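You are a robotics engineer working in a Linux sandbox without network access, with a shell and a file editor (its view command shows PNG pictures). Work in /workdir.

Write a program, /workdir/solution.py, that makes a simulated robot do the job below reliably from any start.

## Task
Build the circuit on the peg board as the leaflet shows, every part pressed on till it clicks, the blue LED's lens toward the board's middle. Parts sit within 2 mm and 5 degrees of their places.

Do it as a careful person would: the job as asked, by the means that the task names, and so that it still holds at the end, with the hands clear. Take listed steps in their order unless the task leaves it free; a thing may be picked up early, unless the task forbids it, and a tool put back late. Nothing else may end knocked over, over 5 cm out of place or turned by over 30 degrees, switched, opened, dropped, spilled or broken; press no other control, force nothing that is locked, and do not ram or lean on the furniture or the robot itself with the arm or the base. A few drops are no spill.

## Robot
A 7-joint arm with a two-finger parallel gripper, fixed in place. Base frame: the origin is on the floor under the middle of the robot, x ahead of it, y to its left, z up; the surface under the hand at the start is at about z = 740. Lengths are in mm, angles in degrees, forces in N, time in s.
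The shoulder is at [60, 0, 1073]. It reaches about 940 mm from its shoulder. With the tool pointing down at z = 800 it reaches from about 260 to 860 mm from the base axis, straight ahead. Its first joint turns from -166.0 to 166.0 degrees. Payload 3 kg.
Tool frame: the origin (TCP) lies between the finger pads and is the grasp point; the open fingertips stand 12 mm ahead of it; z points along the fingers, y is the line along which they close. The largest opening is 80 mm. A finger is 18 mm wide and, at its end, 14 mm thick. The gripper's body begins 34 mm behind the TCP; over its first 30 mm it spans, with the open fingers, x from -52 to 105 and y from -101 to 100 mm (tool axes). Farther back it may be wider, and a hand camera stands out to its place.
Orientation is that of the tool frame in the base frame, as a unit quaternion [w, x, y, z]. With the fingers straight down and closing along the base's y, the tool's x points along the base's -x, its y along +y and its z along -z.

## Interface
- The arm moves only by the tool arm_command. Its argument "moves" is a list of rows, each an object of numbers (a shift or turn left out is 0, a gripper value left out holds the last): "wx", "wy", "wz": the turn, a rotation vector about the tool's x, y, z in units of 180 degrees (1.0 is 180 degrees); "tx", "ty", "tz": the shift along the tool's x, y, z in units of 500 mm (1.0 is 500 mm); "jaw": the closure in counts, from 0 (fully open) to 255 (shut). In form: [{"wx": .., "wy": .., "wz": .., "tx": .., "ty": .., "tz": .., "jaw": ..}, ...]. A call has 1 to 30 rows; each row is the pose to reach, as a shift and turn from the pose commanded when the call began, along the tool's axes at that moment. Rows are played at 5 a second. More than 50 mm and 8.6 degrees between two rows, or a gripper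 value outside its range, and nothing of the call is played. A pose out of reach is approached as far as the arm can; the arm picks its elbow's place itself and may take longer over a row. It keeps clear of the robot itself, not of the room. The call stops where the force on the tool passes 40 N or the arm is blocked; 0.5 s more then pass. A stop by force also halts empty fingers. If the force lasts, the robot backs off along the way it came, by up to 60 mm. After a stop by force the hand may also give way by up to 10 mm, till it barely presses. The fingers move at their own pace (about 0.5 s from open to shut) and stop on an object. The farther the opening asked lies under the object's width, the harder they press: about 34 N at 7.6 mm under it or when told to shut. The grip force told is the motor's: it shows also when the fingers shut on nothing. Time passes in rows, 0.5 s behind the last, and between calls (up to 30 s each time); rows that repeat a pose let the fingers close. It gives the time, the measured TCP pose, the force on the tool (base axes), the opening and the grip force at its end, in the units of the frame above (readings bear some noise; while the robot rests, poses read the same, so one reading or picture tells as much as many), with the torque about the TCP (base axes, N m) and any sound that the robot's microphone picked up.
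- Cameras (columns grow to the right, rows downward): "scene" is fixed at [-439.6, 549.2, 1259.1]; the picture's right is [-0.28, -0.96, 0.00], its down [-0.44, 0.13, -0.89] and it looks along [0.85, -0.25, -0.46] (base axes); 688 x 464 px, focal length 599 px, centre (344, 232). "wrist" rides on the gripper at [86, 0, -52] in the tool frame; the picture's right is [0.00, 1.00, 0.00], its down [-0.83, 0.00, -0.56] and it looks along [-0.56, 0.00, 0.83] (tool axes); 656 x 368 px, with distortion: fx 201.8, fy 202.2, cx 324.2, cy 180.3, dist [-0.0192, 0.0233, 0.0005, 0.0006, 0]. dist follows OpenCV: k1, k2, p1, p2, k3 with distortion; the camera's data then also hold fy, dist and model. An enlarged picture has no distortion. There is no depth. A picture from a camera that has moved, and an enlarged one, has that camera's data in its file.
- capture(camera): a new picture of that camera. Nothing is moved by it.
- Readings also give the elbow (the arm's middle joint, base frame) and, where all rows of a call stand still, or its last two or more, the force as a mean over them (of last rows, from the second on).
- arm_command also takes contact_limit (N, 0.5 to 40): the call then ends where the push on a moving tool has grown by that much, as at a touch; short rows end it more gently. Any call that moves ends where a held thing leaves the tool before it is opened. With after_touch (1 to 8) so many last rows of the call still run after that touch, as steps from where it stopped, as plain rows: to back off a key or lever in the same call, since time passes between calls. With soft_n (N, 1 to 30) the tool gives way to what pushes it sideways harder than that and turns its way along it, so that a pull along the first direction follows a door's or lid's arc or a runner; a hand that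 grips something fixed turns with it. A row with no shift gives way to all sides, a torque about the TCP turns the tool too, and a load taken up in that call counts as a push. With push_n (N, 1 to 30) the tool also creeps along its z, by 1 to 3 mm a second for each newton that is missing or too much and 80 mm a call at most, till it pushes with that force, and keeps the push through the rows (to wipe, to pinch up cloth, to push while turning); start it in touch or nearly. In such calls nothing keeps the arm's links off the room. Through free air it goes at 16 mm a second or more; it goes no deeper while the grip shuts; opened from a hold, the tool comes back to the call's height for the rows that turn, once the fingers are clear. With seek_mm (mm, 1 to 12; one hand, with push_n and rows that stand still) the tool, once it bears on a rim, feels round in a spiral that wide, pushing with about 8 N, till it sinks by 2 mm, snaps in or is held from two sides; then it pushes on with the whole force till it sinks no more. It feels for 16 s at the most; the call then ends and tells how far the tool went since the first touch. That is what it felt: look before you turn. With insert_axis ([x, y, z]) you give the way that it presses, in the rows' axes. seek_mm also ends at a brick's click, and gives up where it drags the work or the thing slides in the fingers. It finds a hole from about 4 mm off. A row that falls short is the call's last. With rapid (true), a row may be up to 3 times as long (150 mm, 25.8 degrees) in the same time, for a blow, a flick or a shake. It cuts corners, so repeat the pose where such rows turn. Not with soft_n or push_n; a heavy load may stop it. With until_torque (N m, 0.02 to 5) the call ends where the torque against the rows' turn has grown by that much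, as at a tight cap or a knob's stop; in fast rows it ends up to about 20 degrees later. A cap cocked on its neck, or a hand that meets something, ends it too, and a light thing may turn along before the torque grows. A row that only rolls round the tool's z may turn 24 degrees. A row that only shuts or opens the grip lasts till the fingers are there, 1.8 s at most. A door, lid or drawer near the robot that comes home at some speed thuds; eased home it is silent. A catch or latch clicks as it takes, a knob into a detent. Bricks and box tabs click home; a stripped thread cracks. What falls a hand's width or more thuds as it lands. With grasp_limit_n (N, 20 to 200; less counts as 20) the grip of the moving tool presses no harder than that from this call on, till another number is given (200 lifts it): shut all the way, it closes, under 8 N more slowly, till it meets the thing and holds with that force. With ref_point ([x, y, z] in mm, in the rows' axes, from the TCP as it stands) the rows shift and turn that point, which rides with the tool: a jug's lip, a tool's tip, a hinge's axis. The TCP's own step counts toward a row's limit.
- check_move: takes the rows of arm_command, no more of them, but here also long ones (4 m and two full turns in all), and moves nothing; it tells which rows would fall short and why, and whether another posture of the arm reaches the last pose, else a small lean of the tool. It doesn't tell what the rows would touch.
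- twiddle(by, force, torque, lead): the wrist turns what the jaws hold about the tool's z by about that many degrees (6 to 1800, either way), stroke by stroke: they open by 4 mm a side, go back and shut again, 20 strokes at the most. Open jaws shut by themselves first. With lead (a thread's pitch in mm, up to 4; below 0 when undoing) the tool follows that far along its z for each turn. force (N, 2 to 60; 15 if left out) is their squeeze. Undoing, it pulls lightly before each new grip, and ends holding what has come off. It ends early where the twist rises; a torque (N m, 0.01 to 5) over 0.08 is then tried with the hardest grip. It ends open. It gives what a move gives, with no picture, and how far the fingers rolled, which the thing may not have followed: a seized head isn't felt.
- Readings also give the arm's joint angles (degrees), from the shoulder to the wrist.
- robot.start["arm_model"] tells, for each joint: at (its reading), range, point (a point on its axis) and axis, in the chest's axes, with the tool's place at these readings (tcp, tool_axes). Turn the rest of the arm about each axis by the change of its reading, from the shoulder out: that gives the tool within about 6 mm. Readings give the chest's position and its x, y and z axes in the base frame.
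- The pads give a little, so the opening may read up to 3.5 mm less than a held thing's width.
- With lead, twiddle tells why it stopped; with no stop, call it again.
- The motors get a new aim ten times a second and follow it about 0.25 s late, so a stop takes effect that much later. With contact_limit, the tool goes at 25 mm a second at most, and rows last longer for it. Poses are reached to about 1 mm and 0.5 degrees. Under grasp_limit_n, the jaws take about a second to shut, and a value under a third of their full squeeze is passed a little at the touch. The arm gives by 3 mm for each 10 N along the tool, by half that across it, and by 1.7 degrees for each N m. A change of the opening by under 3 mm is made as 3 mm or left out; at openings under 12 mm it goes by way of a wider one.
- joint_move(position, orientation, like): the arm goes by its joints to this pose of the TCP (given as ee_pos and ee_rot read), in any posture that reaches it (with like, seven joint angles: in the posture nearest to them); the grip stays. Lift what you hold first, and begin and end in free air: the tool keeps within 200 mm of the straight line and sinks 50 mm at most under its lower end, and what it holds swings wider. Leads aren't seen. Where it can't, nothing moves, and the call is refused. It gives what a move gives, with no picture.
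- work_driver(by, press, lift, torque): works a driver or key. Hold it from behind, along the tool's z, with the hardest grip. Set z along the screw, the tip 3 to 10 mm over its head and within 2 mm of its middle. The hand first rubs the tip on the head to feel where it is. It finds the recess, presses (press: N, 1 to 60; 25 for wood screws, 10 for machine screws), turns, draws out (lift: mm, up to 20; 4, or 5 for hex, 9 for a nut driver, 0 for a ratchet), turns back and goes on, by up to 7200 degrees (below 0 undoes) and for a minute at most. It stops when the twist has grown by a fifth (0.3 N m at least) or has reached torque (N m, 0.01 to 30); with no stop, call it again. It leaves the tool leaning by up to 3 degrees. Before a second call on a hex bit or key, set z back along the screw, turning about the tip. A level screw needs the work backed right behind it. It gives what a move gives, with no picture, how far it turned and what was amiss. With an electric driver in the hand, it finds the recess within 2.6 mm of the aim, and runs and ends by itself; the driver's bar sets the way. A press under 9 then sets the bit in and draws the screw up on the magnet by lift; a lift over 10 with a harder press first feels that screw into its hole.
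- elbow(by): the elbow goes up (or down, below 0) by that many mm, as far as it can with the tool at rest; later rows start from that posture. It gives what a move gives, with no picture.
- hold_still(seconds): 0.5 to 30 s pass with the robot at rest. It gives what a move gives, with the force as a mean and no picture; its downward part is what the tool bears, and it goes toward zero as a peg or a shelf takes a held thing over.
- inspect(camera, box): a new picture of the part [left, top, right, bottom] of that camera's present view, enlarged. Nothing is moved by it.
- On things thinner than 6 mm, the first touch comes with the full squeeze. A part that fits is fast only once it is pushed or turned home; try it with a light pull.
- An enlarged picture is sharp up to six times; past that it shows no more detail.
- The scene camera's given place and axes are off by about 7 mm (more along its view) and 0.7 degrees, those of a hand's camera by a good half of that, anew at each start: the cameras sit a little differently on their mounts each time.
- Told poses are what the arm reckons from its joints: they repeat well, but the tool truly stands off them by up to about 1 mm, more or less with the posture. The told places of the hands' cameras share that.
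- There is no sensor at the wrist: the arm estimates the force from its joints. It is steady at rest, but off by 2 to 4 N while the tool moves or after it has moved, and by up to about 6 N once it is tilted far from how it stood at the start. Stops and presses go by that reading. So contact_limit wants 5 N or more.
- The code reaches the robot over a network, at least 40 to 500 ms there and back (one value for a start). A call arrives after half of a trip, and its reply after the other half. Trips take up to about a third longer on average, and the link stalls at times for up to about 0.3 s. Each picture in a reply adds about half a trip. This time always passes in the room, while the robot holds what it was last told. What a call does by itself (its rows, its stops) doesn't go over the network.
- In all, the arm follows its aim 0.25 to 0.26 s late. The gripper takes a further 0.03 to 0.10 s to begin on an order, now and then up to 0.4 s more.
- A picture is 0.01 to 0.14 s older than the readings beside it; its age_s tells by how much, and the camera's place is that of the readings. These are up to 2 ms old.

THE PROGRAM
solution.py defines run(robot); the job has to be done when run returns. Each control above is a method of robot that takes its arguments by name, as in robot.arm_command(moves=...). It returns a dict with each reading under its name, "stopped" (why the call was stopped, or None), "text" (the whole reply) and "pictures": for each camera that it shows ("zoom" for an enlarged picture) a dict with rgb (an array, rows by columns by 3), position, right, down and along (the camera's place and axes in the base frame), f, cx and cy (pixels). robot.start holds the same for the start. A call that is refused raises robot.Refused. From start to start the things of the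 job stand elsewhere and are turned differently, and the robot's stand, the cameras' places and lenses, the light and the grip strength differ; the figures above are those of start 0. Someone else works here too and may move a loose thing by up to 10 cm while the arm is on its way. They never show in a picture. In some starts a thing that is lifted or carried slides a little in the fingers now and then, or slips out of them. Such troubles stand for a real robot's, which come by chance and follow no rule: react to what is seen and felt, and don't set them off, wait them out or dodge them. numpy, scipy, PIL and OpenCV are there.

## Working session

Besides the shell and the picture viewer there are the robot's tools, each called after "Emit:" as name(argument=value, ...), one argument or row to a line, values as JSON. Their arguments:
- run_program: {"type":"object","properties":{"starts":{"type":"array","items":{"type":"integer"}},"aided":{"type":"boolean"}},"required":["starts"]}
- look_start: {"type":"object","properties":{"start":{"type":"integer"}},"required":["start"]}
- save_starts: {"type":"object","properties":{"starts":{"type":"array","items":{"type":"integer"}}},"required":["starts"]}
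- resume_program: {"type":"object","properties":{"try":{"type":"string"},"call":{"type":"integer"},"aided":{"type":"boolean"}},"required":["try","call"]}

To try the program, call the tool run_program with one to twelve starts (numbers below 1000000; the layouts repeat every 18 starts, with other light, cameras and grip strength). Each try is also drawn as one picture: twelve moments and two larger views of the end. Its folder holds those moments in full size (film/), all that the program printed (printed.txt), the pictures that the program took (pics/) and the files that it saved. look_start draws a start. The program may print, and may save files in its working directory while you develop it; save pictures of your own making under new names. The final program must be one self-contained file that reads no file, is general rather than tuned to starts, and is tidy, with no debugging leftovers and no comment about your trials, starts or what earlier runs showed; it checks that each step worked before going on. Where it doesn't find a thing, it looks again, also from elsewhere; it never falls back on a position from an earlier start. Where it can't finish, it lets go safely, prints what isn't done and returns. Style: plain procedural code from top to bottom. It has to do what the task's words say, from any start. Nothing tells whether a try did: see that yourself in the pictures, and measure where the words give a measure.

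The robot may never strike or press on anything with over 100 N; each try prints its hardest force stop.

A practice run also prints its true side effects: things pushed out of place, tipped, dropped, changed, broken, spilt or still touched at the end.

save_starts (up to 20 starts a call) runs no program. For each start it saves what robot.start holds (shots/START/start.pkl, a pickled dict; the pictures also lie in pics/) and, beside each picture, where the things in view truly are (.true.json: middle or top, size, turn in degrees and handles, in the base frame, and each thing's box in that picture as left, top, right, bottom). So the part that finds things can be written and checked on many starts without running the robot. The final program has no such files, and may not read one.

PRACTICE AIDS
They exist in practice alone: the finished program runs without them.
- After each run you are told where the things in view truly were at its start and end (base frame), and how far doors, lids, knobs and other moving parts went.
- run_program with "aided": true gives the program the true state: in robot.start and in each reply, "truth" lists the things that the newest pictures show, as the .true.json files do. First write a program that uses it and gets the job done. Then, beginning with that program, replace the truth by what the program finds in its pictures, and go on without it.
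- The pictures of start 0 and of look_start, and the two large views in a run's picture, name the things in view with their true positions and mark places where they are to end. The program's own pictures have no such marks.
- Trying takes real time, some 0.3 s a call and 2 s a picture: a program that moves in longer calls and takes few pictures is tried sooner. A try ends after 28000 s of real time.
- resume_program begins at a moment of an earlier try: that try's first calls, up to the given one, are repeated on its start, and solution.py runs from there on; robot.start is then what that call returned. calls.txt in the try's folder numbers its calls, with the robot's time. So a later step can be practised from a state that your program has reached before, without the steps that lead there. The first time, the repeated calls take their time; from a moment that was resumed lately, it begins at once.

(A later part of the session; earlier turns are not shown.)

```bash
cd /workdir && cat src/j_plan.py src/y_job.py
```

```text
# ---------------------------------------------------------------- planning grips

HOVER = 28.0  # how far short of a grip the tool stops to look


def obstacles(job, but=None):
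    others = [part for part in job.loose if part is not but]
    return scenery(job) + (job.clutter + job.strays if job.doubt < 3 else []) + solids_of(others) + solids_of(job.done, job.board)


def has_room(job, T, opening, solids, least=0.8):
    """Whether the hand can come to T along its fingers, and leave it upward, among the solids."""
    return (all(clearance(fingers(P, opening) + placed(P, BODY), solids, least) >= least
                for P in (T, lift(9) @ T, T @ lift(-HOVER)))
            and clearance(placed(T, BODY), solids, 3) >= 3
            and all(reachable(job, P) for P in (T, lift(50) @ T, T @ lift(-HOVER))))


def opening_for(job, part, hold, T, solids):
    """The handiest opening for taking the part at T, and the cost of coming so near another part as to flick it."""
    own, best = solids_of([part]), (None, np.inf)
    for spare in (9, 4.5):
        opening = min(80, hold.width + spare)
        if best[1] > 0 and has_room(job, T, opening, solids) and clearance(fingers(T, opening) + placed(T, BODY), own, 1) > 0.7:
            others = solids_of([other for other in job.loose if other is not part]) + job.tall
            best = opening, 3 * (2.5 - clearance(fingers(T, opening), others, 2.5))
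    return best if best[0] and clearance(fingers(T, hold.width + 2.5), own, 1) > -0.2 else (None, np.inf)


def squared(held, hold):
    """A part's pose in the tool's frame once the pads have centred and squared it."""
    across, centre = held[:3, :3] @ hold.axis, apply(held, hold.centre)
    spin = np.degrees(np.cross(across, (0, np.sign(across[1]), 0)))
    return step(np.r_[centre * (1, 0, 1), spin]) @ pose(-centre) @ held


def twisting(job, *poses):
    return np.abs(np.diff([lean_and_twist(job, T)[1] for T in poses])).sum()


def distrust(job, T):
    """An extra cost for tool poses like those that have failed."""
    return 4 * sum(norm(T[:3, 3] - F[:3, 3]) < 5 and norm(unstep(inv(F) @ T)[3:]) < 12 for F in job.failed)


def plan_direct(job, place):
    """A grip across a loose part that takes it straight to the place, or None."""
    options, fallen = [], solids_of([part for part in job.loose if on_board(job, part)]) + job.strays * (job.doubt < 3)
    if fallen and clearance(solids_of([place], job.board), fallen) < 1:
        return None
    for part in [part for part in job.loose if part.kind is place.kind and tilt_of(part.pose) < 20]:
        roll = np.degrees(np.arcsin(part.pose[2, 1]))
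        flips = (0,) if part.kind in (BATTERY, LED) else (0, 180)
        holds = [hold for hold in part.kind.holds if hold.cost < 1.5]
        for hold, side, flip, depth in product(holds, (90, -90), flips, (8.9, 9.6)):
            level = part.pose @ pose(hold.centre) @ turn("x", -roll * (abs(roll) < 5) * hold.axis[1])
            T = level @ turn("z", heading(hold.axis) + side) @ DOWN @ lift(-depth)
            seat = place.pose @ turn("z", flip)
            there = job.board @ seat @ inv(squared(inv(T) @ part.pose, hold))
            cost = 2 * hold.cost + 2 * (depth - 8.9) + twisting(job, aim_of(job), T, there) / 150 + distrust(job, T)
            cost += 0.1 * max(0, (inv(part.pose) @ T)[1, 0] * part.kind.middle)
            if distrust(job, T) < 8:
                options.append(SimpleNamespace(part=part, kind=part.kind, hold=hold, tool=T, seat=seat, there=there, cost=cost))
    best = None
    for grip in sorted(options, key=lambda grip: grip.cost):
        if best and grip.cost > best.cost:
            break
        solids = obstacles(job, grip.part)
        grip.opening, crowding = opening_for(job, grip.part, grip.hold, grip.tool, solids)
        grip.cost += crowding
        if grip.cost < (best.cost if best else 100) and has_room(job, grip.there, grip.hold.width + 5, solids):
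            best = grip
    return best


def footprint(kind, T):
    """The corners of a part that is let go at T, before and after it has tipped face up about the lowest of them."""
    points, tilt = apply(T, kind.corners), tilt_of(T) * (tilt_of(T) < 125)
    foot = points[np.argmin(points[:, 2])]
    return np.vstack([points, apply(step(np.r_[foot, tilt * unit(np.cross(T[:3, 2], (0, 0, 1)))]), points - foot)])


def uprighted(kind, held, T, opening):
    """The best way to stand a held part on level ground: its cost, and the tool's pose over the origin."""
    part = T @ held
    tilt, axis, steepest = tilt_of(part), unit(np.cross(part[:3, 2], (0, 0, 1))), 97
    if kind is SIX and tilt > 125:  # too long to be rolled over between its ends, it is tipped end over end
        axis, steepest = T[:3, 1] * np.sign(np.cross(part[:3, 3] - T[:3, 3], (0, 0, -1)) @ T[:3, 1]), 66
    angles = np.linspace(0, tilt, 2 + int(tilt / 3))
    turns = Rotation.from_rotvec(np.outer(angles, axis), degrees=True).as_matrix() @ T[:3, :3]
    ups = turns[:, 2].T
    tips = np.vstack([s.corners for s in fingers(np.eye(4), opening)])
    foot = (apply(held, kind.corners) @ ups).min(0) - 0.5
    body = (np.vstack([s.corners for s in BODY]) @ ups).min(0) - 3.5 - 80 * np.maximum(0, ups[2] + 0.5)
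    low = np.min([foot, (tips @ ups).min(0) - 1, body], 0)
    left, drop, top_heavy = np.degrees(np.arccos(np.clip(held[:3, 2] @ ups, -1, 1))), foot - low, kind in (LAMP, MOTOR)
    cost = np.where(left > 25, 15 + 0.1 * (tilt + angles if top_heavy else left), (0.3 if top_heavy else 0.05) * left)
    cost += 0.7 * drop + 100 * (drop > (2 if top_heavy else 7)) + 2 * (1 + ups[2])
    if not top_heavy:  # what would fall on its back again is better laid down as it lay
        cost += np.where(left > steepest + 4, 20 + 0.2 * angles, 4 * np.maximum(left - steepest, 0))
    best = np.argmin(cost)
    middle = footprint(kind, pose(rotation=turns[best]) @ held).mean(0)
    return cost[best], pose((-middle[0], -middle[1], -low[best]), turns[best])


def plan_transfer(job, parts):
    """The best grip of any sort for taking one of these parts to a free spot, or None."""
    options = []
    for part in parts:
        for hold in part.kind.holds:
            across = part.pose[:3, :3] @ hold.axis
            rise = np.degrees(np.arcsin(across[2]))
            askews = [askew for askew in {0, round(rise / 2), round(rise)} if abs(askew) < 26 > abs(rise - askew)]
            for askew, side, lean, aside, depth in product(askews, (1, -1), (-34, -27, -20, -10, 0, 10, 20, 30, 38, 44, 50),
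                                                           (0, 3, -3, 5.5, -5.5), (5, 8.9, 10, 11)):
                cost = (hold.cost + abs(askew) / 8 + abs(rise - askew) / 12 + abs(lean) / 15 + abs(aside) / 5
                        + 1.5 * max(0, depth - 8.5))
                shape = (heading(side * across) - 90, side * (rise - askew), lean, aside,
                         depth - hold.width / 2 * np.sin(np.radians(abs(askew))))
                options.append((cost, part, hold, shape))
    best, solids = None, {id(part): obstacles(job, part) for part in parts}
    for cost, part, hold, (twist, roll, lean, aside, depth) in sorted(options, key=lambda option: option[0]):
        if best and cost > best.cost:
            break
        T = (pose(apply(part.pose, hold.centre)) @ turn("z", twist) @ turn("x", roll) @ DOWN @ turn("y", lean)
             @ pose((-aside, 0, -depth)))
        if apply(T, prism(rectangle(8.2, hold.width / 2 + 16), 12))[:, 2].min() < job.table + 0.8:
            continue
        cost += uprighted(part.kind, squared(inv(T) @ part.pose, hold), T, hold.width + 8)[0] + distrust(job, T)
        if cost < (best.cost if best else 100):
            opening, crowding = opening_for(job, part, hold, T, solids[id(part)])
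            if cost + crowding < (best.cost if best else 100):
                best = SimpleNamespace(part=part, kind=part.kind, hold=hold, tool=T, opening=opening, cost=cost + crowding)
    return best


def plan_landing(job, kind, held, opening, scale=0.25):
    """The tool's pose for setting the held part down on a near, free and level spot, or None."""
    here, solids = aim_of(job), obstacles(job)
    upright = uprighted(kind, held, here, opening)[1]
    taken = plan_mask(job, solids[len(job.grounds):], scale) | plan_mask(job, job.tall, scale, 80)
    spots, rooms = [], []
    for k, ground in enumerate(job.grounds):
        if kind.size[1] < 7 or vivid(job, ground):
            free = plan_mask(job, [ground.solid], scale) & ~taken
            free &= ~plan_mask(job, [mat.solid for mat in job.grounds[k + 1:]], scale)
            room = cv2.distanceTransform(np.uint8(free), cv2.DIST_L2, 5) / scale
            wide = (room > 30) & (np.indices(room.shape) % 4 == 0).all(0)
            for spot, space in zip(on_plan(job, wide, scale), room[wide]):
                if 380 < radius(job, spot) < 720:
                    spots.append((norm(spot - here[:3, 3]) - 6 * min(space, 75), pose((*spot[:2], ground.top)), room))
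    for least, (_, spot, room) in product((28, 16), sorted(spots, key=lambda s: s[0])[:150]):
        poses = [spot @ turn("z", angle) @ upright for angle in range(0, 360, 30)]
        for T in sorted(poses, key=lambda T: twisting(job, here, T)):
            at = (apply(inv(job.plan), footprint(kind, T @ held))[:, :2] + SPAN) * scale
            if sample(room, at[None]).min() > least and not distrust(job, T) and has_room(job, T, opening, solids, 0.5):
                return T
    return None


def room_over(job, board, place):
    """How far the hand stays from the leaflet and the walls as it presses a part on at this place."""
    return clearance(placed(board @ place.pose @ lift(7) @ DOWN, BODY[:1]), job.tall, 20)


def plan_shift(job):
    """The least shift of the board that leaves the hand room over all open places, or None."""
    others = [mat.solid for mat in job.grounds[1:]] + job.tall + solids_of(job.loose) + job.clutter
    for least, length in product((12, 5), (8, 16, 24, 32, 40)):
        for angle in sorted(range(-180, 180, 15), key=abs):
            shift = pose(apply(turn("z", angle), -length * job.plan[:3, 1]))
            board = placed(shift @ job.board, BOARD.solids)
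            if (all(room_over(job, shift @ job.board, place) > least for place in job.todo) and clearance(board, others) > 1
                    and outside(job.grounds[0].solid, board[0].corners * (1, 1, 0) + (0, 0, job.table - 10)).max() < 15):
                return shift
    return None


# ---------------------------------------------------------------- the job


def new_job(robot):
    start = robot.start
    model = {key: np.array(value) for key, value in start["arm_model"].items()}
    chest = np.array(start["chest position"])
    return SimpleNamespace(robot=robot, reading=start, aim=told_pose(start), shift=np.zeros(3), heard="",
                           correction=np.eye(4), arm_model=model, chest=chest, shoulder=chest + (60, 0, 0),
                           table=TABLE, reached={}, loose=[], clutter=[], strays=[], load=None, todo=places_of_circuit(), done=[],
                           failed=[], doubt=0, dice=np.random.default_rng(0))


def prepare(job):
    """Finds the board, calibrates the hand camera on it, and takes stock of the table."""
    for _ in range(3):
        found = find_board(job)
        if not found:
            return False
        job.board, view = found
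        if calibrate(job, view):
            break
    else:
        return False
    facing = azimuth(job, job.board[:3, 3])
    job.plan = pose((*job.board[:2, 3], job.table)) @ turn("z", facing - 90)
    twist = (heading(job.board[:3, 1]) - facing + 60) % 180 - 60
    target = job.board[:3, 3] - apply(turn("z", facing + twist), (40, 0, 0))
    job.perches = [inv(job.board) @ camera_at(job, target, 270, twist, 10, aside) for aside in (60, -60)]
    take_stock(job)
    job.reference = look_over_board(job)
    return True


def take_stock(job):
    """Finds the leaflet, the mats and the loose parts on the table."""
    views = look_over_table(job)
    if sight_board(job, views[:4]) is None and follow_board(job):
        views = look_over_table(job)
    job.leaflet = find_leaflet(job, views)
    job.grounds = find_grounds(job, views)
    job.tall = [job.leaflet] + find_walls(job)
    survey(job, views)
    if any(lacking(job, place.kind) < 0 for place in job.todo):
        note("excess", {p.kind.name: lacking(job, p.kind) for p in job.todo if lacking(job, p.kind)})  #dbg
        survey(job, views)
    note("stock", len(job.loose), "of", len(job.todo), "clutter", len(job.clutter), "grounds", len(job.grounds), "lacking", {p.kind.name: lacking(job, p.kind) for p in job.todo if lacking(job, p.kind)})  #dbg


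def search_board(job, scale=0.5):
    """Finds the parts that lie loose on the board or on its rim; what else has changed there is kept clear of."""
    job.loose, job.strays = [part for part in job.loose if not on_board(job, part)], []
    views = look_over_board(job, 50)
    if not (views and job.reference):
        return
    note("search", _LOG["k"] - 1, "ref", job.reference[0].k)  #dbg
    for view, before in zip(views, job.reference):
        mark_changes(job, view, before)
    frame, half = job.board @ lift(2), np.array((210, 170))
    shown = unexplained(views, solids_of(job.loose), frame, half, scale).max(0) > 0
    for blob in blobs_of(cv2.morphologyEx(np.uint8(shown), cv2.MORPH_CLOSE, square(14 * scale)), 150 * scale ** 2)[:4]:
        patch = np.c_[np.argwhere(blob)[:, ::-1] / scale - half, np.zeros(blob.sum())]
        if (np.abs(patch[:, :2]) < (150, 108)).all(1).any():
            patch = apply(frame, patch)
            reach = max(55, norm(patch - patch.mean(0), axis=1).max() + 15)
            if not hunt(job, look_from_two_sides(job, patch.mean(0) + (0, 0, 10), (reach, reach)), patch):
                job.strays.append(solid(patch, patch + (0, 0, 20)))
    note("searched board", [(p.kind.name, p.pose[:3, 3].round().tolist(), round(tilt_of(p.pose))) for p in job.loose if on_board(job, p)], "strays", len(job.strays))  #dbg


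def shown_on(job, views, place):
    """Whether the views show the part at its place on the board."""
    model = SimpleNamespace(edges=place.kind.print.edges,
                            solids=place.kind.solids + solids_of(job.done, inv(place.pose)))
    T = job.board @ place.pose
    found, share = fit(views, model, T, (2, 1, 0.6), (0.1, 0.1, 0.5, 3, 3, 0.1)) if views else (T, 0)
    error = unstep(inv(T) @ found)
    note("  check", round(share, 2), error[[0, 1, 2, 5]], place.name)  #dbg
    return share > 0.4 and norm(error[:2]) < 2 and abs(error[5]) < 3


def sits(job, views, place):
    """Whether the part sits at its place, by these views or else by closer ones."""
    middle = apply(job.board @ place.pose, (0, place.kind.middle, 0))
    return shown_on(job, views, place) or shown_on(job, look_from_two_sides(job, middle, (55, 55)), place)


def mount(job, place, grip):
    """Fetches a part and presses it on at its place."""
    if not (pick(job, grip) and press_on(job)):
        note("not placed", job.load and job.reading["opening"], str(job.reading["stopped"])[:60], tool_pose(job)[:3, 3].round())  #dbg
        if job.load and holding(job):
            set_down(job)
        job.load = None
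        return False
    views, place.pose = look_over_board(job), grip.seat
    if not sits(job, views, place):
        return False
    job.done.append(place)
    job.todo = [other for other in job.todo if other is not place]
    if job.strays or any(on_board(job, part) for part in job.loose):
        for before in job.reference:
            before.clear[covered(before, solids_of([place], before.board), 10)] = 0
    else:
        job.reference = views
    return True


def transfer(job, parts):
    """Lays one of these parts flat on a free spot. None if none of them can be gripped."""
    grip = plan_transfer(job, parts)
    if grip: note("== transfer", grip.kind.name, grip.part.pose[:3, 3].round(), "tilt", round(tilt_of(grip.part.pose)), grip.hold.axis, grip.hold.centre, grip.opening, "cost", round(grip.cost, 1), "lean", round(180 - tilt_of(grip.tool)))  #dbg
    return grip and pick(job, grip) and set_down(job)


def advance(job, places):
    """One step toward filling these places. False if it went wrong."""
    went = transfer(job, [part for part in job.loose if on_board(job, part)])
    if went is not None:
        return went
    for place in places:
        grip = plan_direct(job, place)
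        if grip:
            note("== direct", place.name, grip.part.pose[:3, 3].round(), grip.hold.centre[0], grip.opening)  #dbg
            return mount(job, place, grip)
    if min(room_over(job, job.board, place) for place in places) < 4 and shift_board(job):
        return True
    wanted = [part for part in job.loose if any(part.kind is place.kind for place in places)]
    in_the_way = [part for part in job.loose if part.kind is OVERTURNED or not any(part is other for other in wanted)
                  and (wanted or job.clutter) and clearance(solids_of([part]), solids_of(wanted) + job.clutter, 25) < 25]
    for part in wanted + in_the_way:
        went = topple(job, part)
        went = transfer(job, [part]) if went is None else went
        if went is not None:
            return went
    note("== no plan", [place.name for place in places])  #dbg
    return False


def build(job):
    """Fills the places level by level; after a mishap it finds out again where everything is."""
    tries = 0
    while job.todo and tries < 14 and job.doubt < 8:
        tries, count = tries + 1, len(job.todo)
        if not advance(job, [place for place in job.todo if place.level == job.todo[0].level]):
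            job.doubt += 1
            rise(job)
        if len(job.todo) < count:
            tries, job.doubt = 0, 0
        elif missing(job) or job.doubt > 1:
            search_board(job)
            if missing(job) or job.doubt > 1:
                take_stock(job)


def run(robot):
    job = new_job(robot)
    try:
        if prepare(job):
            build(job)
            job.todo += [place for place in job.done if not sits(job, job.reference, place)]
    except robot.Refused as refusal:
        print(f"The robot refused a call: {refusal}")
        if job.load:
            set_down(job)
    move(job, lift(max(0, job.table + 250 - aim_of(job)[2, 3])) @ aim_of(job), 80)
    print("Not done: " + ", ".join(place.name for place in job.todo) if job.todo else "The circuit is built.")
```

```bash
cd /workdir && cat src/k_act.py
```

```text
# ---------------------------------------------------------------- handling the parts

LYING = (0.1, 0.1, 30, 30, 30, 0.1)  # the stiffness of a thing that can only slide on the table


def holding(job):
    return max(0.8, job.load.hold.width - 4.5) < job.reading["opening"] < job.load.hold.width + 3.5


def rise(job):
    """Draws the tool back along its fingers, and up to its height for travelling."""
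    start = aim_of(job)
    if start[2, 3] < job.table + OVER - 1:
        back = start if job.load else start @ lift(-HOVER)
        top = lift(max(0, job.table + OVER - back[2, 3])) @ back
        play(job, line(job, start, back, 10) + line(job, back, top, 20) + [top])


def let_go(job):
    set_jaws(job, min(80, max(job.reading["opening"], job.load.hold.width) + 6))
    job.load = None
    rise(job)


def on_board(job, part):
    return (np.abs(apply(inv(job.board) @ part.pose, part.kind.corners)[:, :2]) < (153, 111)).all(1).any()


def sight_part(job, part):
    """A loose part's pose as seen from close by, or None if it no longer lies there."""
    view = look(job, apply(part.pose, 1.25 * part.kind.corners))
    mark_things(job, view)
    for model in (part.kind, part.kind.print):
        T = fit([view], model, part.pose, (4, 2, 1, 0.6), LYING, np.eye(4))[0]
        agreed, sought = agreement([view], model, T, 1)
        share = agreed / max(sought, 1)  #dbg
        note("hover", round(share, 2), unstep(inv(part.pose) @ T)[[0, 1, 5]], pic=(view, model, T) if share < 0.7 else None)  #dbg
        if agreed > 0.55 * sought and norm(T[:3, 3] - part.pose[:3, 3]) < (1.5 if on_board(job, part) else 4):
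            return T
    return part.pose if on_board(job, part) or job.doubt > 2 else None


def reach_in(job, T):
    """Brings the open fingers to T, minding what they touch. True if they got there."""
    if settle(job, T @ lift(-14)) and move(job, T, stride=7, contact_limit=10):
        settle(job, T)
    if norm(tool_pose(job)[:3, 3] - T[:3, 3]) > 1.5: note("descent failed", str(job.reading["stopped"])[:30], unstep(inv(T) @ tool_pose(job)), job.miss, np.round(job.reading["joint angles"]))  #dbg
    return norm(tool_pose(job)[:3, 3] - T[:3, 3]) < 2.2 + 0.6 * job.doubt


def pick(job, grip):
    """Takes the part as planned if it still lies there, and lifts it."""
    part = grip.part
    job.loose = [other for other in job.loose if other is not part]
    job.failed.append(grip.tool)
    T = sight_part(job, part) if travel(job, grip.tool @ lift(-HOVER), grip.opening) else None
    if T is None or not reach_in(job, T @ inv(part.pose) @ grip.tool):
        return False
    job.load, grip.held = grip, squared(inv(tool_pose(job)) @ T, grip.hold)
    set_jaws(job, 0, grasp_limit_n=60)
    note("gripped", job.reading["opening"], job.reading["gripper_force"], grip.held[:3, 3])  #dbg
    if holding(job):
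        rise(job)
    if holding(job) and tool_pose(job)[2, 3] > job.table + OVER - 20:
        job.failed.pop()
        return True
    note("lift failed", job.reading["stopped"], job.reading["opening"])  #dbg
    let_go(job)
    return False


def look_again(job, kind, T):
    """Finds how a part that was left at T has come to lie. True if it is face up."""
    known, patch = len(job.loose), prism(footprint(kind, T)[:, :2], job.table)
    views = scan(job, (patch.min(0) + patch.max(0)) / 2 + (0, 0, 10), np.full(2, max(kind.size) + 25))
    if len(job.loose) == known:
        hunt(job, views, patch)
    return any(tilt_of(part.pose) < 20 for part in job.loose[known:])


def set_down(job):
    """Sets the held part down on a free spot, as upright as it can be, and looks how it lies. False if it got lost."""
    kind, held = job.load.kind, job.load.held
    for spare in (2, 1, 0):
        T = plan_landing(job, kind, held, min(80, job.load.hold.width + 6)) if spare else None
        T = job.load.tool if T is None else T
        note("landing", (T @ held)[:3, 3], "tilt", round(tilt_of(T @ held)), "lean", round(180 - tilt_of(T)))  #dbg
        if travel(job, lift(14) @ T) or not holding(job):
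            break
        job.failed.append(T)
    arrived = holding(job)
    if arrived:
        move(job, T, stride=3, contact_limit=8)
    note("set down", arrived, str(job.reading["stopped"])[:50], job.reading["opening"], unstep(inv(T) @ tool_pose(job))[:3], np.round(job.reading["joint angles"]))  #dbg
    let_go(job)
    if tilt_of(T @ held) > 90:
        job.failed.append(T)
    if arrived:
        look_again(job, kind, T @ held)
    return arrived


def topple(job, part):
    """Brushes a link that lies on its side over onto its sockets. None if that is no option."""
    if part.kind not in LINKS or not 37 < tilt_of(part.pose) < 110 or job.doubt > 3:
        return None
    facing, solids = unit(part.pose[:3, 2] * (1, 1, 0)), obstacles(job, part)
    for x, side in product(sorted(part.kind.studs[:-1] + 14, key=abs), (90, -90)):
        T = pose(apply(part.pose, (x, 0, 0)) + (0, 0, 14)) @ turn("z", heading(facing) + side) @ DOWN
        start, end = pose(23 * facing) @ T, pose(5 * facing) @ T
        if has_room(job, start, 0, solids) and has_room(job, end, 0, solids) and not distrust(job, start):
            note("== topple", part.pose[:3, 3].round(), round(tilt_of(part.pose)), x)  #dbg
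            job.loose = [other for other in job.loose if other is not part]
            job.failed.append(start)
            if travel(job, start @ lift(-HOVER), 0) and reach_in(job, start):
                move(job, end, stride=3, contact_limit=8)
            note("brushed", str(job.reading["stopped"])[:40], unstep(inv(end) @ tool_pose(job))[:3])  #dbg
            rise(job)
            return look_again(job, part.kind, part.pose)
    return None


def sight_load(job):
    """Measures how the part sits in the fingers. False if it has slid too far to be pressed on, or is partly hidden."""
    kind, held = job.load.kind, job.load.held
    view = look(job, apply(tool_pose(job) @ held, np.clip(1.3 * kind.corners, -55, 55)), past_load=False)

    def tried(x, z, pitch, stiffness):
        start = view.tool @ pose((x, 0, z)) @ pose(held[:3, 3]) @ turn("y", pitch) @ pose(-held[:3, 3]) @ held
        return fit([view], kind.print, start, (3, 2, 1, 0.6), (0.1, 2, 3 * stiffness, 0.3, 4 * stiffness, 3), view.tool)

    T, share = tried(0, -0.5, 0, 1)
    if share < 0.82:
        slid = max((tried(*start, 0.2) for start in product((0, 3, -3, 6, -6), (-2, 2), (0, 6, -6))), key=lambda f: f[1])
        note("  slid?", round(share, 2), round(slid[1], 2))  #dbg
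        T, share = slid if slid[1] > share + 0.1 else (T, share)
    now = inv(view.tool) @ T
    note("  in hand", round(share, 2), (now - held)[:3, 3], unstep(now @ inv(held))[3:], pic=(view, kind.print, T) if share < 0.8 else None)  #dbg
    if share < max(0.55, 0.82 - 0.12 * job.doubt):
        return False
    across, sockets = now[:3, :3] @ job.load.hold.axis, apply(now, (0, 0, -PLATE))
    roll, pitch = np.degrees(np.arctan(across[2] / across[1])), unstep(now @ inv(held))[4]
    job.load.held = pose(sockets) @ turn("x", -np.clip(roll, -3, 3)) @ pose(-sockets) @ now  # the studs forgive that much
    return abs(pitch) < 4 and abs(roll) < 11


def press(job, T, force=31.0):
    """Presses straight down with the force from T, where the part would be home, and lets up. True if it snapped."""
    job.heard = ""
    if not settle(job, lift(3.5) @ T):
        return False
    T, outward = lift(-3.5) @ aim_of(job), unit((T[:3, 3] - job.shoulder)[:2])

    def lowered(depths):
        """The arm leans outward as it presses, which aiming inward makes up for."""
        return [pose(np.r_[-0.22 * max(depth, 0) * outward, -depth]) @ T for depth in depths]

    depth, goal = -3.5, force / 3
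    for _ in range(4):
        depths = [*np.arange(depth + 1, 1.5, 1.0), *np.arange(max(depth + 1.5, 2), goal, 1.5)]
        through = play(job, lowered(depths + [goal] * 3), pressing=True)
        missing = force - job.reading["ft_force"][2]
        note("press", round(goal, 1), job.heard, str(job.reading["stopped"])[:30], job.reading["ft_force"], (tool_pose(job) - T)[2, 3].round(1))  #dbg
        if "snap" in job.heard or missing < 3 or job.load and not holding(job):
            break
        depth, goal = (goal, min(19, goal + missing / 2)) if through else (0, goal)
    play(job, lowered([min(goal, 3), 0, 0] if through else [0, 0]), pressing=True)
    return "snap" in job.heard


def press_ends(job, kind, seat):
    """Presses a seated part on with a fingertip on each of its ends."""
    ways = [seat @ lift(12.5) @ turn("z", side) @ DOWN for side in (90, -90)]
    T = min(ways, key=lambda T: twisting(job, aim_of(job), T))
    snapped = travel(job, lift(12) @ T, min(70, 2 * kind.studs[-1] - 14)) and press(job, T)
    rise(job)
    return snapped


def bring_over(job):
    """Brings the held part close over its place, following the board if that is moved. Gives the place's pose, or None."""
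    for _ in range(3):
        T = job.board @ job.load.seat @ inv(job.load.held)
        if not has_room(job, lift(1.5) @ T, job.load.hold.width + 5, obstacles(job), 0):
            note("no room there")  #dbg
            return None
        if not (travel(job, lift(job.table + OVER - T[2, 3]) @ T) and holding(job)):
            return None
        high = sight_board(job, [look(job, [T[:3, 3]], 1)])
        if high is not None:
            T = high @ job.load.seat @ inv(job.load.held)
            if not (move(job, lift(9) @ T, stride=20) and holding(job)):
                note("lowering failed", str(job.reading["stopped"])[:40], job.miss)  #dbg
                return None
            low = sight_board(job, [look(job, [T[:3, 3]], 1)])
            if low is not None:
                return high @ step(unstep(inv(high) @ low) / 2) @ job.load.seat
        if not follow_board(job):
            return None
    return None


def press_on(job):
    """Carries the held part to its place and presses it on. False if it is still loose, in the hand or not."""
    kind = job.load.kind
    for offset in (0, 1.2, -1.2):
        seat = bring_over(job)
        if seat is None or not sight_load(job):
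            break
        T = seat @ inv(job.load.held) @ pose((offset, 0, 0))
        if not has_room(job, T, job.load.hold.width + 5, solids_of(job.done, job.board) + job.tall, 0):
            note("no room as held")  #dbg
            break
        if kind is BATTERY:  # it cannot be held over its studs
            press(job, T, 7)
            let_go(job)
            if press_ends(job, kind, seat):
                return True
            job.loose.append(SimpleNamespace(kind=kind, pose=lift(1) @ seat))
            return False
        if press(job, T):
            note("  truth", (inv(tool_pose(job)) @ seat - job.load.held)[:3, 3])  #dbg
            let_go(job)
            return True
    rise(job)
    return False


def shift_board(job):
    """Draws the board clear of the leaflet, by a link that is fast on it."""
    shift = plan_shift(job)
    note("== shift board", shift if shift is None else shift[:3, 3])  #dbg
    links = [place for place in job.done if place.kind in LINKS and shift is not None]
    for place, side in product(sorted(links, key=lambda place: norm(place.pose[:2, 3])), (0, 180)):
        grip = place.pose @ turn("z", side) @ DOWN @ lift(-7.5)
        solids = scenery(job) + solids_of([other for other in job.done if other is not place], job.board)
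        if has_room(job, job.board @ grip, 20, solids) and travel(job, lift(HOVER) @ job.board @ grip, 20):
            board = sight_board(job, [look(job, [job.board[:3, 3]], 1)])
            if board is None or not reach_in(job, board @ grip):
                return False
            set_jaws(job, 0)
            move(job, shift @ aim_of(job), stride=3, contact_limit=30)
            note("shifted", job.reading["stopped"], job.reading["ft_force"], job.reading["opening"])  #dbg
            job.board = pose((tool_pose(job) - board @ grip)[:3, 3] * (1, 1, 0)) @ job.board
            set_jaws(job, 20)
            rise(job)
            job.reference = look_over_board(job)
            return True
    return False
```

```bash
cd /workdir && cat src/d_pics.py src/e_board.py src/g_travel.py
```

```text
# ---------------------------------------------------------------- pictures


def view_of(picture):
    """A picture with its camera; a fourth channel is kept for telling things from background."""
    axes = np.stack([picture["right"], picture["down"], picture["along"]], 1)
    told = pose(picture["position"], Rotation.from_matrix(axes).as_matrix())
    image = np.dstack([picture["rgb"], np.zeros(picture["rgb"].shape[:2])]).astype(np.float32)
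    return SimpleNamespace(told=told, pose=told, f=picture["f"], image=image,
                           centre=np.array([picture["cx"], picture["cy"]]) - 0.5,
                           clear=np.ones(image.shape[:2], np.float32))


def pixels(view, points, T=np.eye(4)):
    """Where points, given in the frame T, appear in the view."""
    q = apply(inv(view.pose) @ T, points)
    return view.centre + view.f * q[..., :2] / np.maximum(q[..., 2:], 1.0)


def sample(image, at, border=cv2.BORDER_REPLICATE):
    at = np.clip(at, -9999, 9999).astype(np.float32)
    return cv2.remap(image, at[..., 0], at[..., 1], cv2.INTER_LINEAR, borderMode=border)


def covered(view, solids, grow=0):
    """The pixels that these solids cover."""
    mask = np.zeros(view.clear.shape, np.uint8)
    for s in solids:
        ahead = s.points[apply(inv(view.pose), s.points)[:, 2] > 10]
        if len(ahead):
            cv2.fillConvexPoly(mask, cv2.convexHull(np.round(4 * pixels(view, ahead)).astype(np.int32)), 1, shift=2)
    return cv2.dilate(mask, np.ones((2 * grow + 1,) * 2, np.uint8)) > 0


def take_view(job, middle, zoom, past_load=True):
    """An enlarged hand-camera picture about a point that is given in parts of the whole picture's sides."""
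    size = np.array(job.robot.start["pictures"]["wrist"]["rgb"].shape[1::-1])
    middle = np.clip(middle, 0.5 / zoom, 1 - 0.5 / zoom)
    box = [int(round(x)) for side in (-0.5, 0.5) for x in size * (middle + side / zoom)]
    view = view_of(job.robot.inspect(camera="wrist", box=box)["pictures"]["zoom"])
    view.pose = view.told @ job.correction
    view.tool = view.told @ inv(MOUNT)
    view.opening = job.reading["opening"]
    view.clear[covered(view, fingers(view.tool, view.opening), round(view.f / 130))] = 0
    view.clear[max(0, int(pixels(view, (24, 0, -32), view.tool)[1])):] = 0
    if job.load and past_load:
        view.clear[covered(view, placed(view.tool @ job.load.held, job.load.kind.solids), round(view.f / 50))] = 0
    job.shift = np.array(job.reading["ee_pos"]) - view.tool[:3, 3]
    return view


def look(job, points, zoom=6.0, past_load=True):
    """An enlarged hand-camera picture that just holds the given points."""
    lens = job.robot.start["pictures"]["wrist"]
    q = apply(inv(tool_pose(job) @ MOUNT @ job.correction), points)
    at = (lens["cx"], lens["cy"]) + lens["f"] * q[:, :2] / np.maximum(q[:, 2:], 20.0)
    at = np.clip(at / lens["rgb"].shape[1::-1], 0, 1)
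    return take_view(job, (at.min(0) + at.max(0)) / 2, 1 / max(np.ptp(at, axis=0).max(), 1 / zoom), past_load)


def camera_at(job, target, distance, twist, slant, aside=0.0):
    """The tool pose that sets the camera so far from the target, its sight so far off the vertical."""
    facing = turn("z", azimuth(job, target) + twist)
    eye = np.asarray(target) + apply(facing @ turn("y", -slant), (0, aside, distance))
    tool = facing @ turn("y", np.clip(18 - slant, -20, 20)) @ DOWN
    return pose(eye - apply(tool, MOUNT[:3, 3])) @ tool


def top_view(view, frame, half, scale):
    """The view laid out on the plane of a frame (columns along x, rows along y), and where it is valid."""
    x, y = np.meshgrid(*(np.arange(int(2 * n * scale)) / scale - n for n in half))
    ground = np.stack([x, y, np.zeros_like(x)], -1)
    at = pixels(view, ground, frame)
    ahead = apply(inv(view.pose) @ frame, ground)[..., 2] > 30
    return sample(view.image, at), ahead & (sample(view.clear, at, cv2.BORDER_CONSTANT) > 0.99)


def stencil(polygon, angle, scale):
    """A polygon, turned by angle, drawn as an averaging kernel."""
    half = int(np.ceil(norm(polygon, axis=1).max() * scale)) + 1
    kernel = np.zeros((2 * half + 1,) * 2, np.uint8)
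    corners = half + scale * polygon @ turn("z", angle)[:2, :2].T
    cv2.fillConvexPoly(kernel, np.round(16 * corners).astype(np.int32), 255, cv2.LINE_AA, 4)
    return kernel.astype(np.float32) / kernel.sum()


def peak(score, frame, half, scale, angle):
    """The best value of a map over a top view, and the pose that it stands for."""
    row, column = np.unravel_index(np.argmax(score), score.shape)
    return score[row, column], frame @ pose((column / scale - half[0], row / scale - half[1], 0)) @ turn("z", angle)


# ---------------------------------------------------------------- fitting a model to pictures


def sightings(view, model, T, reach):
    """Seeks the model's visible edges within reach of where the pose T puts them.

    Gives the model points that were found, the normal (camera axes) of the plane of sight that
    each should lie in, their pixels per mm, and how many were sought.
    """
    seen_from = inv(T) @ view.pose
    edges, eye = model.edges, seen_from[:3, 3]
    facing = np.einsum("nij,nj->ni", edges["faces"], unit(eye - edges["at"]))
    edges = edges[(facing.prod(1) < 0) & ((edges["tint"][:, 3] > 0) | (facing[:, 0] > 0.15))]
    at = pixels(view, edges["at"], T)
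    if len(edges):
        before, behind = crossings(model.solids, edges["at"], eye)
        clear = sample(view.clear, at[None], cv2.BORDER_CONSTANT)[0] > 0.99
        keep = clear & ~before & ~(behind & (edges["tint"][:, 3] > 0))
        edges, at = edges[keep], at[keep]
    if not len(edges):
        return np.zeros((0, 3)), np.zeros((0, 3)), np.zeros(0), 0
    along = unit(pixels(view, edges["at"] + 0.1 * edges["along"], T) - at)
    normal = along[:, ::-1] * (1, -1)
    spread = (normal * (pixels(view, edges["at"] + 0.1 * edges["out"], T) - at)).sum(1) * 10
    normal *= np.where(spread < 0, -1, 1)[:, None]
    scale = view.f / np.maximum(apply(inv(seen_from), edges["at"])[:, 2], 1)
    span = np.maximum(reach * scale, 1.5)
    ramp = np.linspace(-1, 1, 2 * int(np.clip(1.5 * np.median(span), 4, 30)) + 1)
    drawn = edges["width"][:, None] > 0
    apart = np.maximum(np.where(drawn[:, 0], 1.6, 1.0), np.maximum(edges["width"] * np.abs(spread) * 0.9, span / 20))

    def profile(side):
        where = at[:, None] + (np.outer(span, ramp) + side * apart[:, None])[..., None] * normal[:, None]
        colours = sum(sample(view.image, where + k * along[:, None]) for k in (-0.8, 0.8)) / 2
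        return np.einsum("nkc,nc->nk", colours, edges["tint"])

    inner, middle, outer = profile(-1), profile(0), profile(1)
    response = np.where(drawn, middle - (inner + outer) / 2, inner - outer)
    strength = (response - drawn * np.abs(inner - outer) / 4) / (np.abs(middle).mean(1, keepdims=True) + 20)
    crest = (response >= np.roll(response, 1, 1)) & (response >= np.roll(response, -1, 1)) & (np.abs(ramp) < 1)
    merit = crest * (strength > 0.06) * np.minimum(strength, 0.3 + 0.2 * strength) * (1 - 0.4 * ramp ** 2)
    rows, best = np.arange(len(edges)), np.clip(np.argmax(merit, 1), 1, len(ramp) - 2)
    left, top, right = (response[rows, best + k] for k in (-1, 0, 1))
    between = np.clip(0.5 * (left - right) / np.minimum(left - 2 * top + right, -1e-6), -0.5, 0.5)
    hit = at + (span * (ramp[best] + between * (ramp[1] - ramp[0])))[:, None] * normal
    planes = np.c_[normal, -(normal * (hit - view.centre)).sum(1) / view.f]
    found = merit[rows, best] > 0
    return edges["at"][found], planes[found], scale[found], len(edges)


def agreement(views, model, T, reach):
    """How many of the model's edge samples the views show within reach, and how many they ought to show."""
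    found = [sightings(view, model, T, reach) for view in views]
    return sum(len(f[0]) for f in found), sum(f[3] for f in found)


def fit(views, model, T, reaches, stiffness=(0.1,) * 6, frame=None):
    """Refines a pose, held to its start by a stiffness along and about its own axes or a frame's.

    Gives the pose and the share of the edges that agree with it.
    """
    axes = np.eye(6) if frame is None else np.kron(np.eye(2), (inv(frame) @ T)[:3, :3])
    start, spring, share = T, axes.T @ np.diag(np.square(stiffness)) @ axes, 0.0
    for reach in reaches:
        found = [sightings(view, model, T, reach) for view in views]
        points, scale = np.vstack([f[0] for f in found]), np.concatenate([f[2] for f in found])
        if len(points) < 8:
            return T, 0.0
        planes = np.vstack([np.c_[f[1], np.zeros(len(f[1]))] @ inv(view.pose) for f, view in zip(found, views)])
        for softness in (0.6, 0.3, 0.2):
            local = planes @ T
            miss = scale * ((local[:, :3] * points).sum(1) + local[:, 3])
            J = scale[:, None] * np.c_[local[:, :3], np.radians(np.cross(points, local[:, :3]))]
            weighted = J.T / (1 + (miss / np.maximum(0.4, softness * reach * scale)) ** 2)
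            T = T @ step(-np.linalg.solve(weighted @ J + spring, weighted @ miss + spring @ unstep(inv(start) @ T)))
        share = (np.abs(miss) < np.maximum(0.7, 0.4 * scale)).sum() / sum(f[3] for f in found)
    return T, share


# ---------------------------------------------------------------- the board
# Its frame lies in the middle of the printed sheet, x toward column 9 and y toward row P.

TABLE = 740.0  # roughly
SHEET = 12.9  # the printed sheet over the table
BATTERY_OUTLINE = rectangle(32.4, 40.05, -90.47)


def peg(name):
    return np.array([28 * (int(name[1]) - 4.5), 28 * (3 - "PQRSTUV".index(name[0])), 0.0])


def board_model():
    edges = [marks(rectangle(145, 103), 0.1, LIGHT, gap=4), marks(BATTERY_OUTLINE, 0, -LIGHT, 0.7, 3)]
    for a, b in (("P2", "Q2"), ("U2", "V2"), ("P4", "P9"), ("V4", "V9"), ("R5", "T5"), ("R7", "T7"), ("R9", "T9")):
        half = np.abs(peg(a) - peg(b))[:2] / 2
        outline = octagon(*(half + np.where(half > 0, 8.54, 8.0)), 4.11, *(peg(a) + peg(b))[:2] / 2)
        edges.append(marks(outline, 0, -LIGHT, 0.7, 3))
    return SimpleNamespace(edges=np.concatenate(edges), solids=[solid(prism(rectangle(155, 113), -0.3, -SHEET))])


BOARD = board_model()
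PEGS = solid(prism(rectangle(143, 101), 0, 5.85))


def spot_board(view, frame, half, scale):
    """A rough pose of the board in one view: a light sheet with a dark rim on all four sides."""
    image, valid = top_view(view, frame, half, scale)
    shade = np.log(image @ LIGHT.astype(np.float32) + 10)
    darkest = cv2.erode(shade, np.ones((3, 3)))
    peaks = []
    for angle in range(0, 180, 4):
        sides = []
        for hx, hy, x, y in ((0, 85, 145, 0), (0, 85, -145, 0), (125, 0, 0, 103), (125, 0, 0, -103)):
            def strip(picture, out, width):
                centre = np.array((x, y)) * (1 + out / norm((x, y)))
                return cv2.filter2D(picture, -1, stencil(rectangle(hx or width, hy or width, *centre), angle, scale))
            sides.append(strip(shade, -14, 8) - strip(darkest, 5, 3))
        seen = cv2.filter2D(valid.astype(np.float32), -1, stencil(rectangle(150, 108), angle, scale))
        peaks.append(peak((np.min(sides, 0) + np.mean(sides, 0)) * (seen > 0.8), frame, half, scale, angle))
    return max(peaks, key=lambda p: p[0])[1]


def built_board(job):
    """The board with the parts that are on it, as a model to fit."""
    edges = [BOARD.edges]
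    for place in job.done:
        printed, R = place.kind.print.edges[::2].copy(), place.pose[:3, :3]
        printed["at"] = apply(place.pose, printed["at"])
        printed["along"], printed["out"] = printed["along"] @ R.T, printed["out"] @ R.T
        edges.append(printed)
    return SimpleNamespace(edges=np.concatenate(edges), solids=BOARD.solids + solids_of(job.done))


def board_near(job, target):
    """Seeks the board around a point from above. Gives its pose and the view that shows it, or None."""
    if not 300 < radius(job, target) < 850 or not move(job, camera_at(job, target, 380, 0, 20)):
        return None
    rough = spot_board(look(job, prism(circle(270, *target[:2]), target[2])), pose(target), (380, 380), 0.4)
    if norm(rough[:2, 3] - target[:2]) < 200:
        move(job, camera_at(job, rough[:3, 3], 300, 0, 15))
    view = look(job, apply(rough, prism(rectangle(175, 135), 0)))
    fits = [fit([view], built_board(job), rough @ turn("z", flip), (14, 10, 6, 3, 2, 1, 1)) for flip in (0, 180)]
    T, share = max(fits, key=lambda f: f[1])
    return (T, view) if share > 0.55 else None


def find_board(job):
    """Seeks the board where the scene camera suggests, and then where the hand camera does as it turns."""
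    home = aim_of(job)
    level = pose((*home[:2, 3], TABLE + SHEET))
    found = board_near(job, spot_board(view_of(job.robot.start["pictures"]["scene"]), level, (700, 700), 0.25)[:3, 3])
    for twist in (0, 90, -90, 180):
        if not found:
            move(job, pose(home[:3, 3]) @ turn("z", azimuth(job, home[:3, 3]) + twist) @ DOWN)
            found = board_near(job, spot_board(look(job, [level[:3, 3]], 1), level, (450, 450), 0.3)[:3, 3])
    return found


def slide_board(job, T):
    """Takes over the board's place and turn on the table from a measured pose."""
    job.board = job.board @ step(unstep(inv(job.board) @ T) * (1, 1, 0, 0, 0, 1))


def sight_board(job, views):
    """The board's pose as these views show it, or None if it is no longer where it was."""
    T, share = fit(views, built_board(job), job.board, (4, 2, 1, 0.6), (0.1, 0.1, 3, 10, 10, 0.1))
    note("board", round(share, 2), unstep(inv(job.board) @ T), pic=(views[0], built_board(job), T) if share < 0.6 else None)  #dbg
    if share < 0.5:
        return None
    slide_board(job, T)
    return T


def follow_board(job):
    """Finds the board again after it has been moved."""
    move(job, lift(max(0, job.table + 150 - aim_of(job)[2, 3])) @ aim_of(job))
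    found = board_near(job, job.board[:3, 3])
    note("follow board", found and unstep(inv(job.board) @ found[0]))  #dbg
    if found:
        slide_board(job, found[0])
    return bool(found)


def reconcile(job, found):
    """Sets the board's pose and the camera's place on the hand so that the sightings of all views agree."""
    def misses(x):
        rows = [x[6:] * (0.5, 0.5, 0.5, 2, 2, 2)]
        for view, (points, planes, scale, _) in found:
            rows.append(scale * (planes * apply(inv(view.told @ step(x[6:])) @ job.board @ step(x[:6]), points)).sum(1))
        return np.concatenate(rows)

    x = least_squares(misses, least_squares(misses, np.zeros(12)).x, loss="cauchy", f_scale=0.7).x
    job.board, job.correction = job.board @ step(x[:6]), step(x[6:])
    job.table = job.board[2, 3] - SHEET


def calibrate(job, view):
    """Finds the camera's true place on the hand, and the board's, from several sides."""
    found, missed = [(view, sightings(view, BOARD, job.board, 0.8))], 0
    for stand in ((190, -70, 25), (190, 0, 45), (190, 80, 10), (190, 150, 5), (180, 0, -5), (260, 0, 10, 140), (260, 0, 10, -140)):
        tool = camera_at(job, job.board[:3, 3], *stand)
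        if posture(job, tool) is not None and move(job, tool):
            view = look(job, apply(job.board, prism(rectangle(150, 108), 0)))
            T, share = max((fit([view], BOARD, job.board, (*wide, 10, 6, 3, 1.5, 0.8)) for wide in ((), (20, 14))), key=lambda f: f[1])
            note("calibrate", round(share, 2), unstep(inv(job.board) @ T), unstep(job.correction))  #dbg
            missed += share < 0.6
            if share >= 0.6:
                found.append((view, sightings(view, BOARD, T, 0.8)))
                reconcile(job, found)
    return len(found) > 3 and missed < 2


# ---------------------------------------------------------------- getting about

OVER = 82.0  # the tool's height over the table on its way


def reachable(job, T):
    key = (*np.round(T[:3, 3] / 8), *np.round(30 * T[:3, 1:3]).ravel())
    if key not in job.reached:
        wound_up = abs(lean_and_twist(job, T)[1] - azimuth(job, T[:3, 3]) - 45) > 168
        job.reached[key] = not wound_up and (posture(job, T) or 0) > job.table + 70
    return job.reached[key]


def scenery(job):
    return [ground.solid for ground in job.grounds] + placed(job.board, BOARD.solids + [PEGS]) + job.tall


def route(job, start, end):
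    """The plainest way between two poses on which the hand and its load stay clear and within reach, or nearly so."""
    carried = BODY + (placed(job.load.held, [solid(job.load.kind.corners)]) if job.load else [])
    corners = np.vstack([s.corners for s in carried])
    room = min(8, *(clearance(placed(P, carried), job.tall) - 0.1 for P in (start, end)))
    floor = min(job.table + 62, *(apply(P, corners)[:, 2].min() - 2 for P in (start, end)))
    ways = []
    for back, up, level in sorted(product((0, 40, 80, 120, 180), (0, 50), (0, 1)), key=lambda way: np.dot(way, (1, 1, 70))):
        stops = [pose((*-back * unit((P[:3, 3] - job.shoulder)[:2]), up)) @ P for P in (start, end)]
        if level:
            stops = [pose(P[:3, 3]) @ turn("z", lean_and_twist(job, P)[1]) @ DOWN for P in stops]
        way = [P for A, B in zip([start] + stops, stops + [end]) if not np.allclose(A, B) for P in line(job, A, B)]
        hits = [clearance(placed(P, carried), job.tall) < room or apply(P, corners)[:, 2].min() < floor for P in way[:-1]]
        ways.append((5 * sum(hits) + sum(not reachable(job, P) for P in way[:-1]), way))
        if not ways[-1][0]:
            break
    if len(ways) > 1: note("route", back, up, level, min(w[0] for w in ways))  #dbg
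    return min(ways, key=lambda way: way[0])[1]


def travel(job, T, opening=None):
    """Goes up, across at a height over the table, and down to T. False if it did not get there."""
    for _ in range(2):
        start = aim_of(job)
        up, over = (lift(max(0, job.table + OVER - P[2, 3])) @ P for P in (start, T))
        path = ([] if np.allclose(start, up) else line(job, start, up)) + route(job, up, over)
        arrived = play(job, path + [over] * 2, opening)
        if arrived and abs(job.reading["joint angles"][2]) > 30:
            j = job.reading["joint angles"]  #dbg
            job.reading = job.robot.elbow(by=300)
            note("elbow", np.round(j), np.round(job.reading["joint angles"]))  #dbg
        if arrived and (np.allclose(over, T) or move(job, T)):
            return True
        note("travel", str(job.reading["stopped"])[:60], tool_pose(job)[:3, 3], "for", T[:3, 3], "from", start[:3, 3], job.miss, np.round(job.reading["joint angles"]))  #dbg
        if job.reading["stopped"]:
            break
        miss = unstep(inv(over) @ tool_pose(job))
        if not arrived and (norm(miss[:3]) > 20 or norm(miss[3:]) > 8):
            untangle(job)
    return False


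def look_from_two_sides(job, target, half):
    """Two close views of a patch of the table, from left and right as far as the arm can get there."""
    patch = apply(pose(target) @ turn("z", azimuth(job, target)), prism(rectangle(*half), 0))
    distance, views = max(110 + 0.6 * max(half), 2.3 * half[0]), []
    sides = (1, -1) if azimuth(job, aim_of(job)[:3, 3]) > azimuth(job, target) else (-1, 1)
    for side in sides:
        for aside, slant in product((0.4, 0.2, 0, -0.2), (12, 25, 38, 50)):
            tool = camera_at(job, target, distance / np.cos(np.radians(slant)) ** 0.7, 0, slant, side * aside * distance)
            if clearance(placed(tool, BODY), job.tall, 16) > 15 and reachable(job, tool):
                travel(job, tool, 80)
                views.append(look(job, patch))
                mark_things(job, views[-1])
                break
    return views
```

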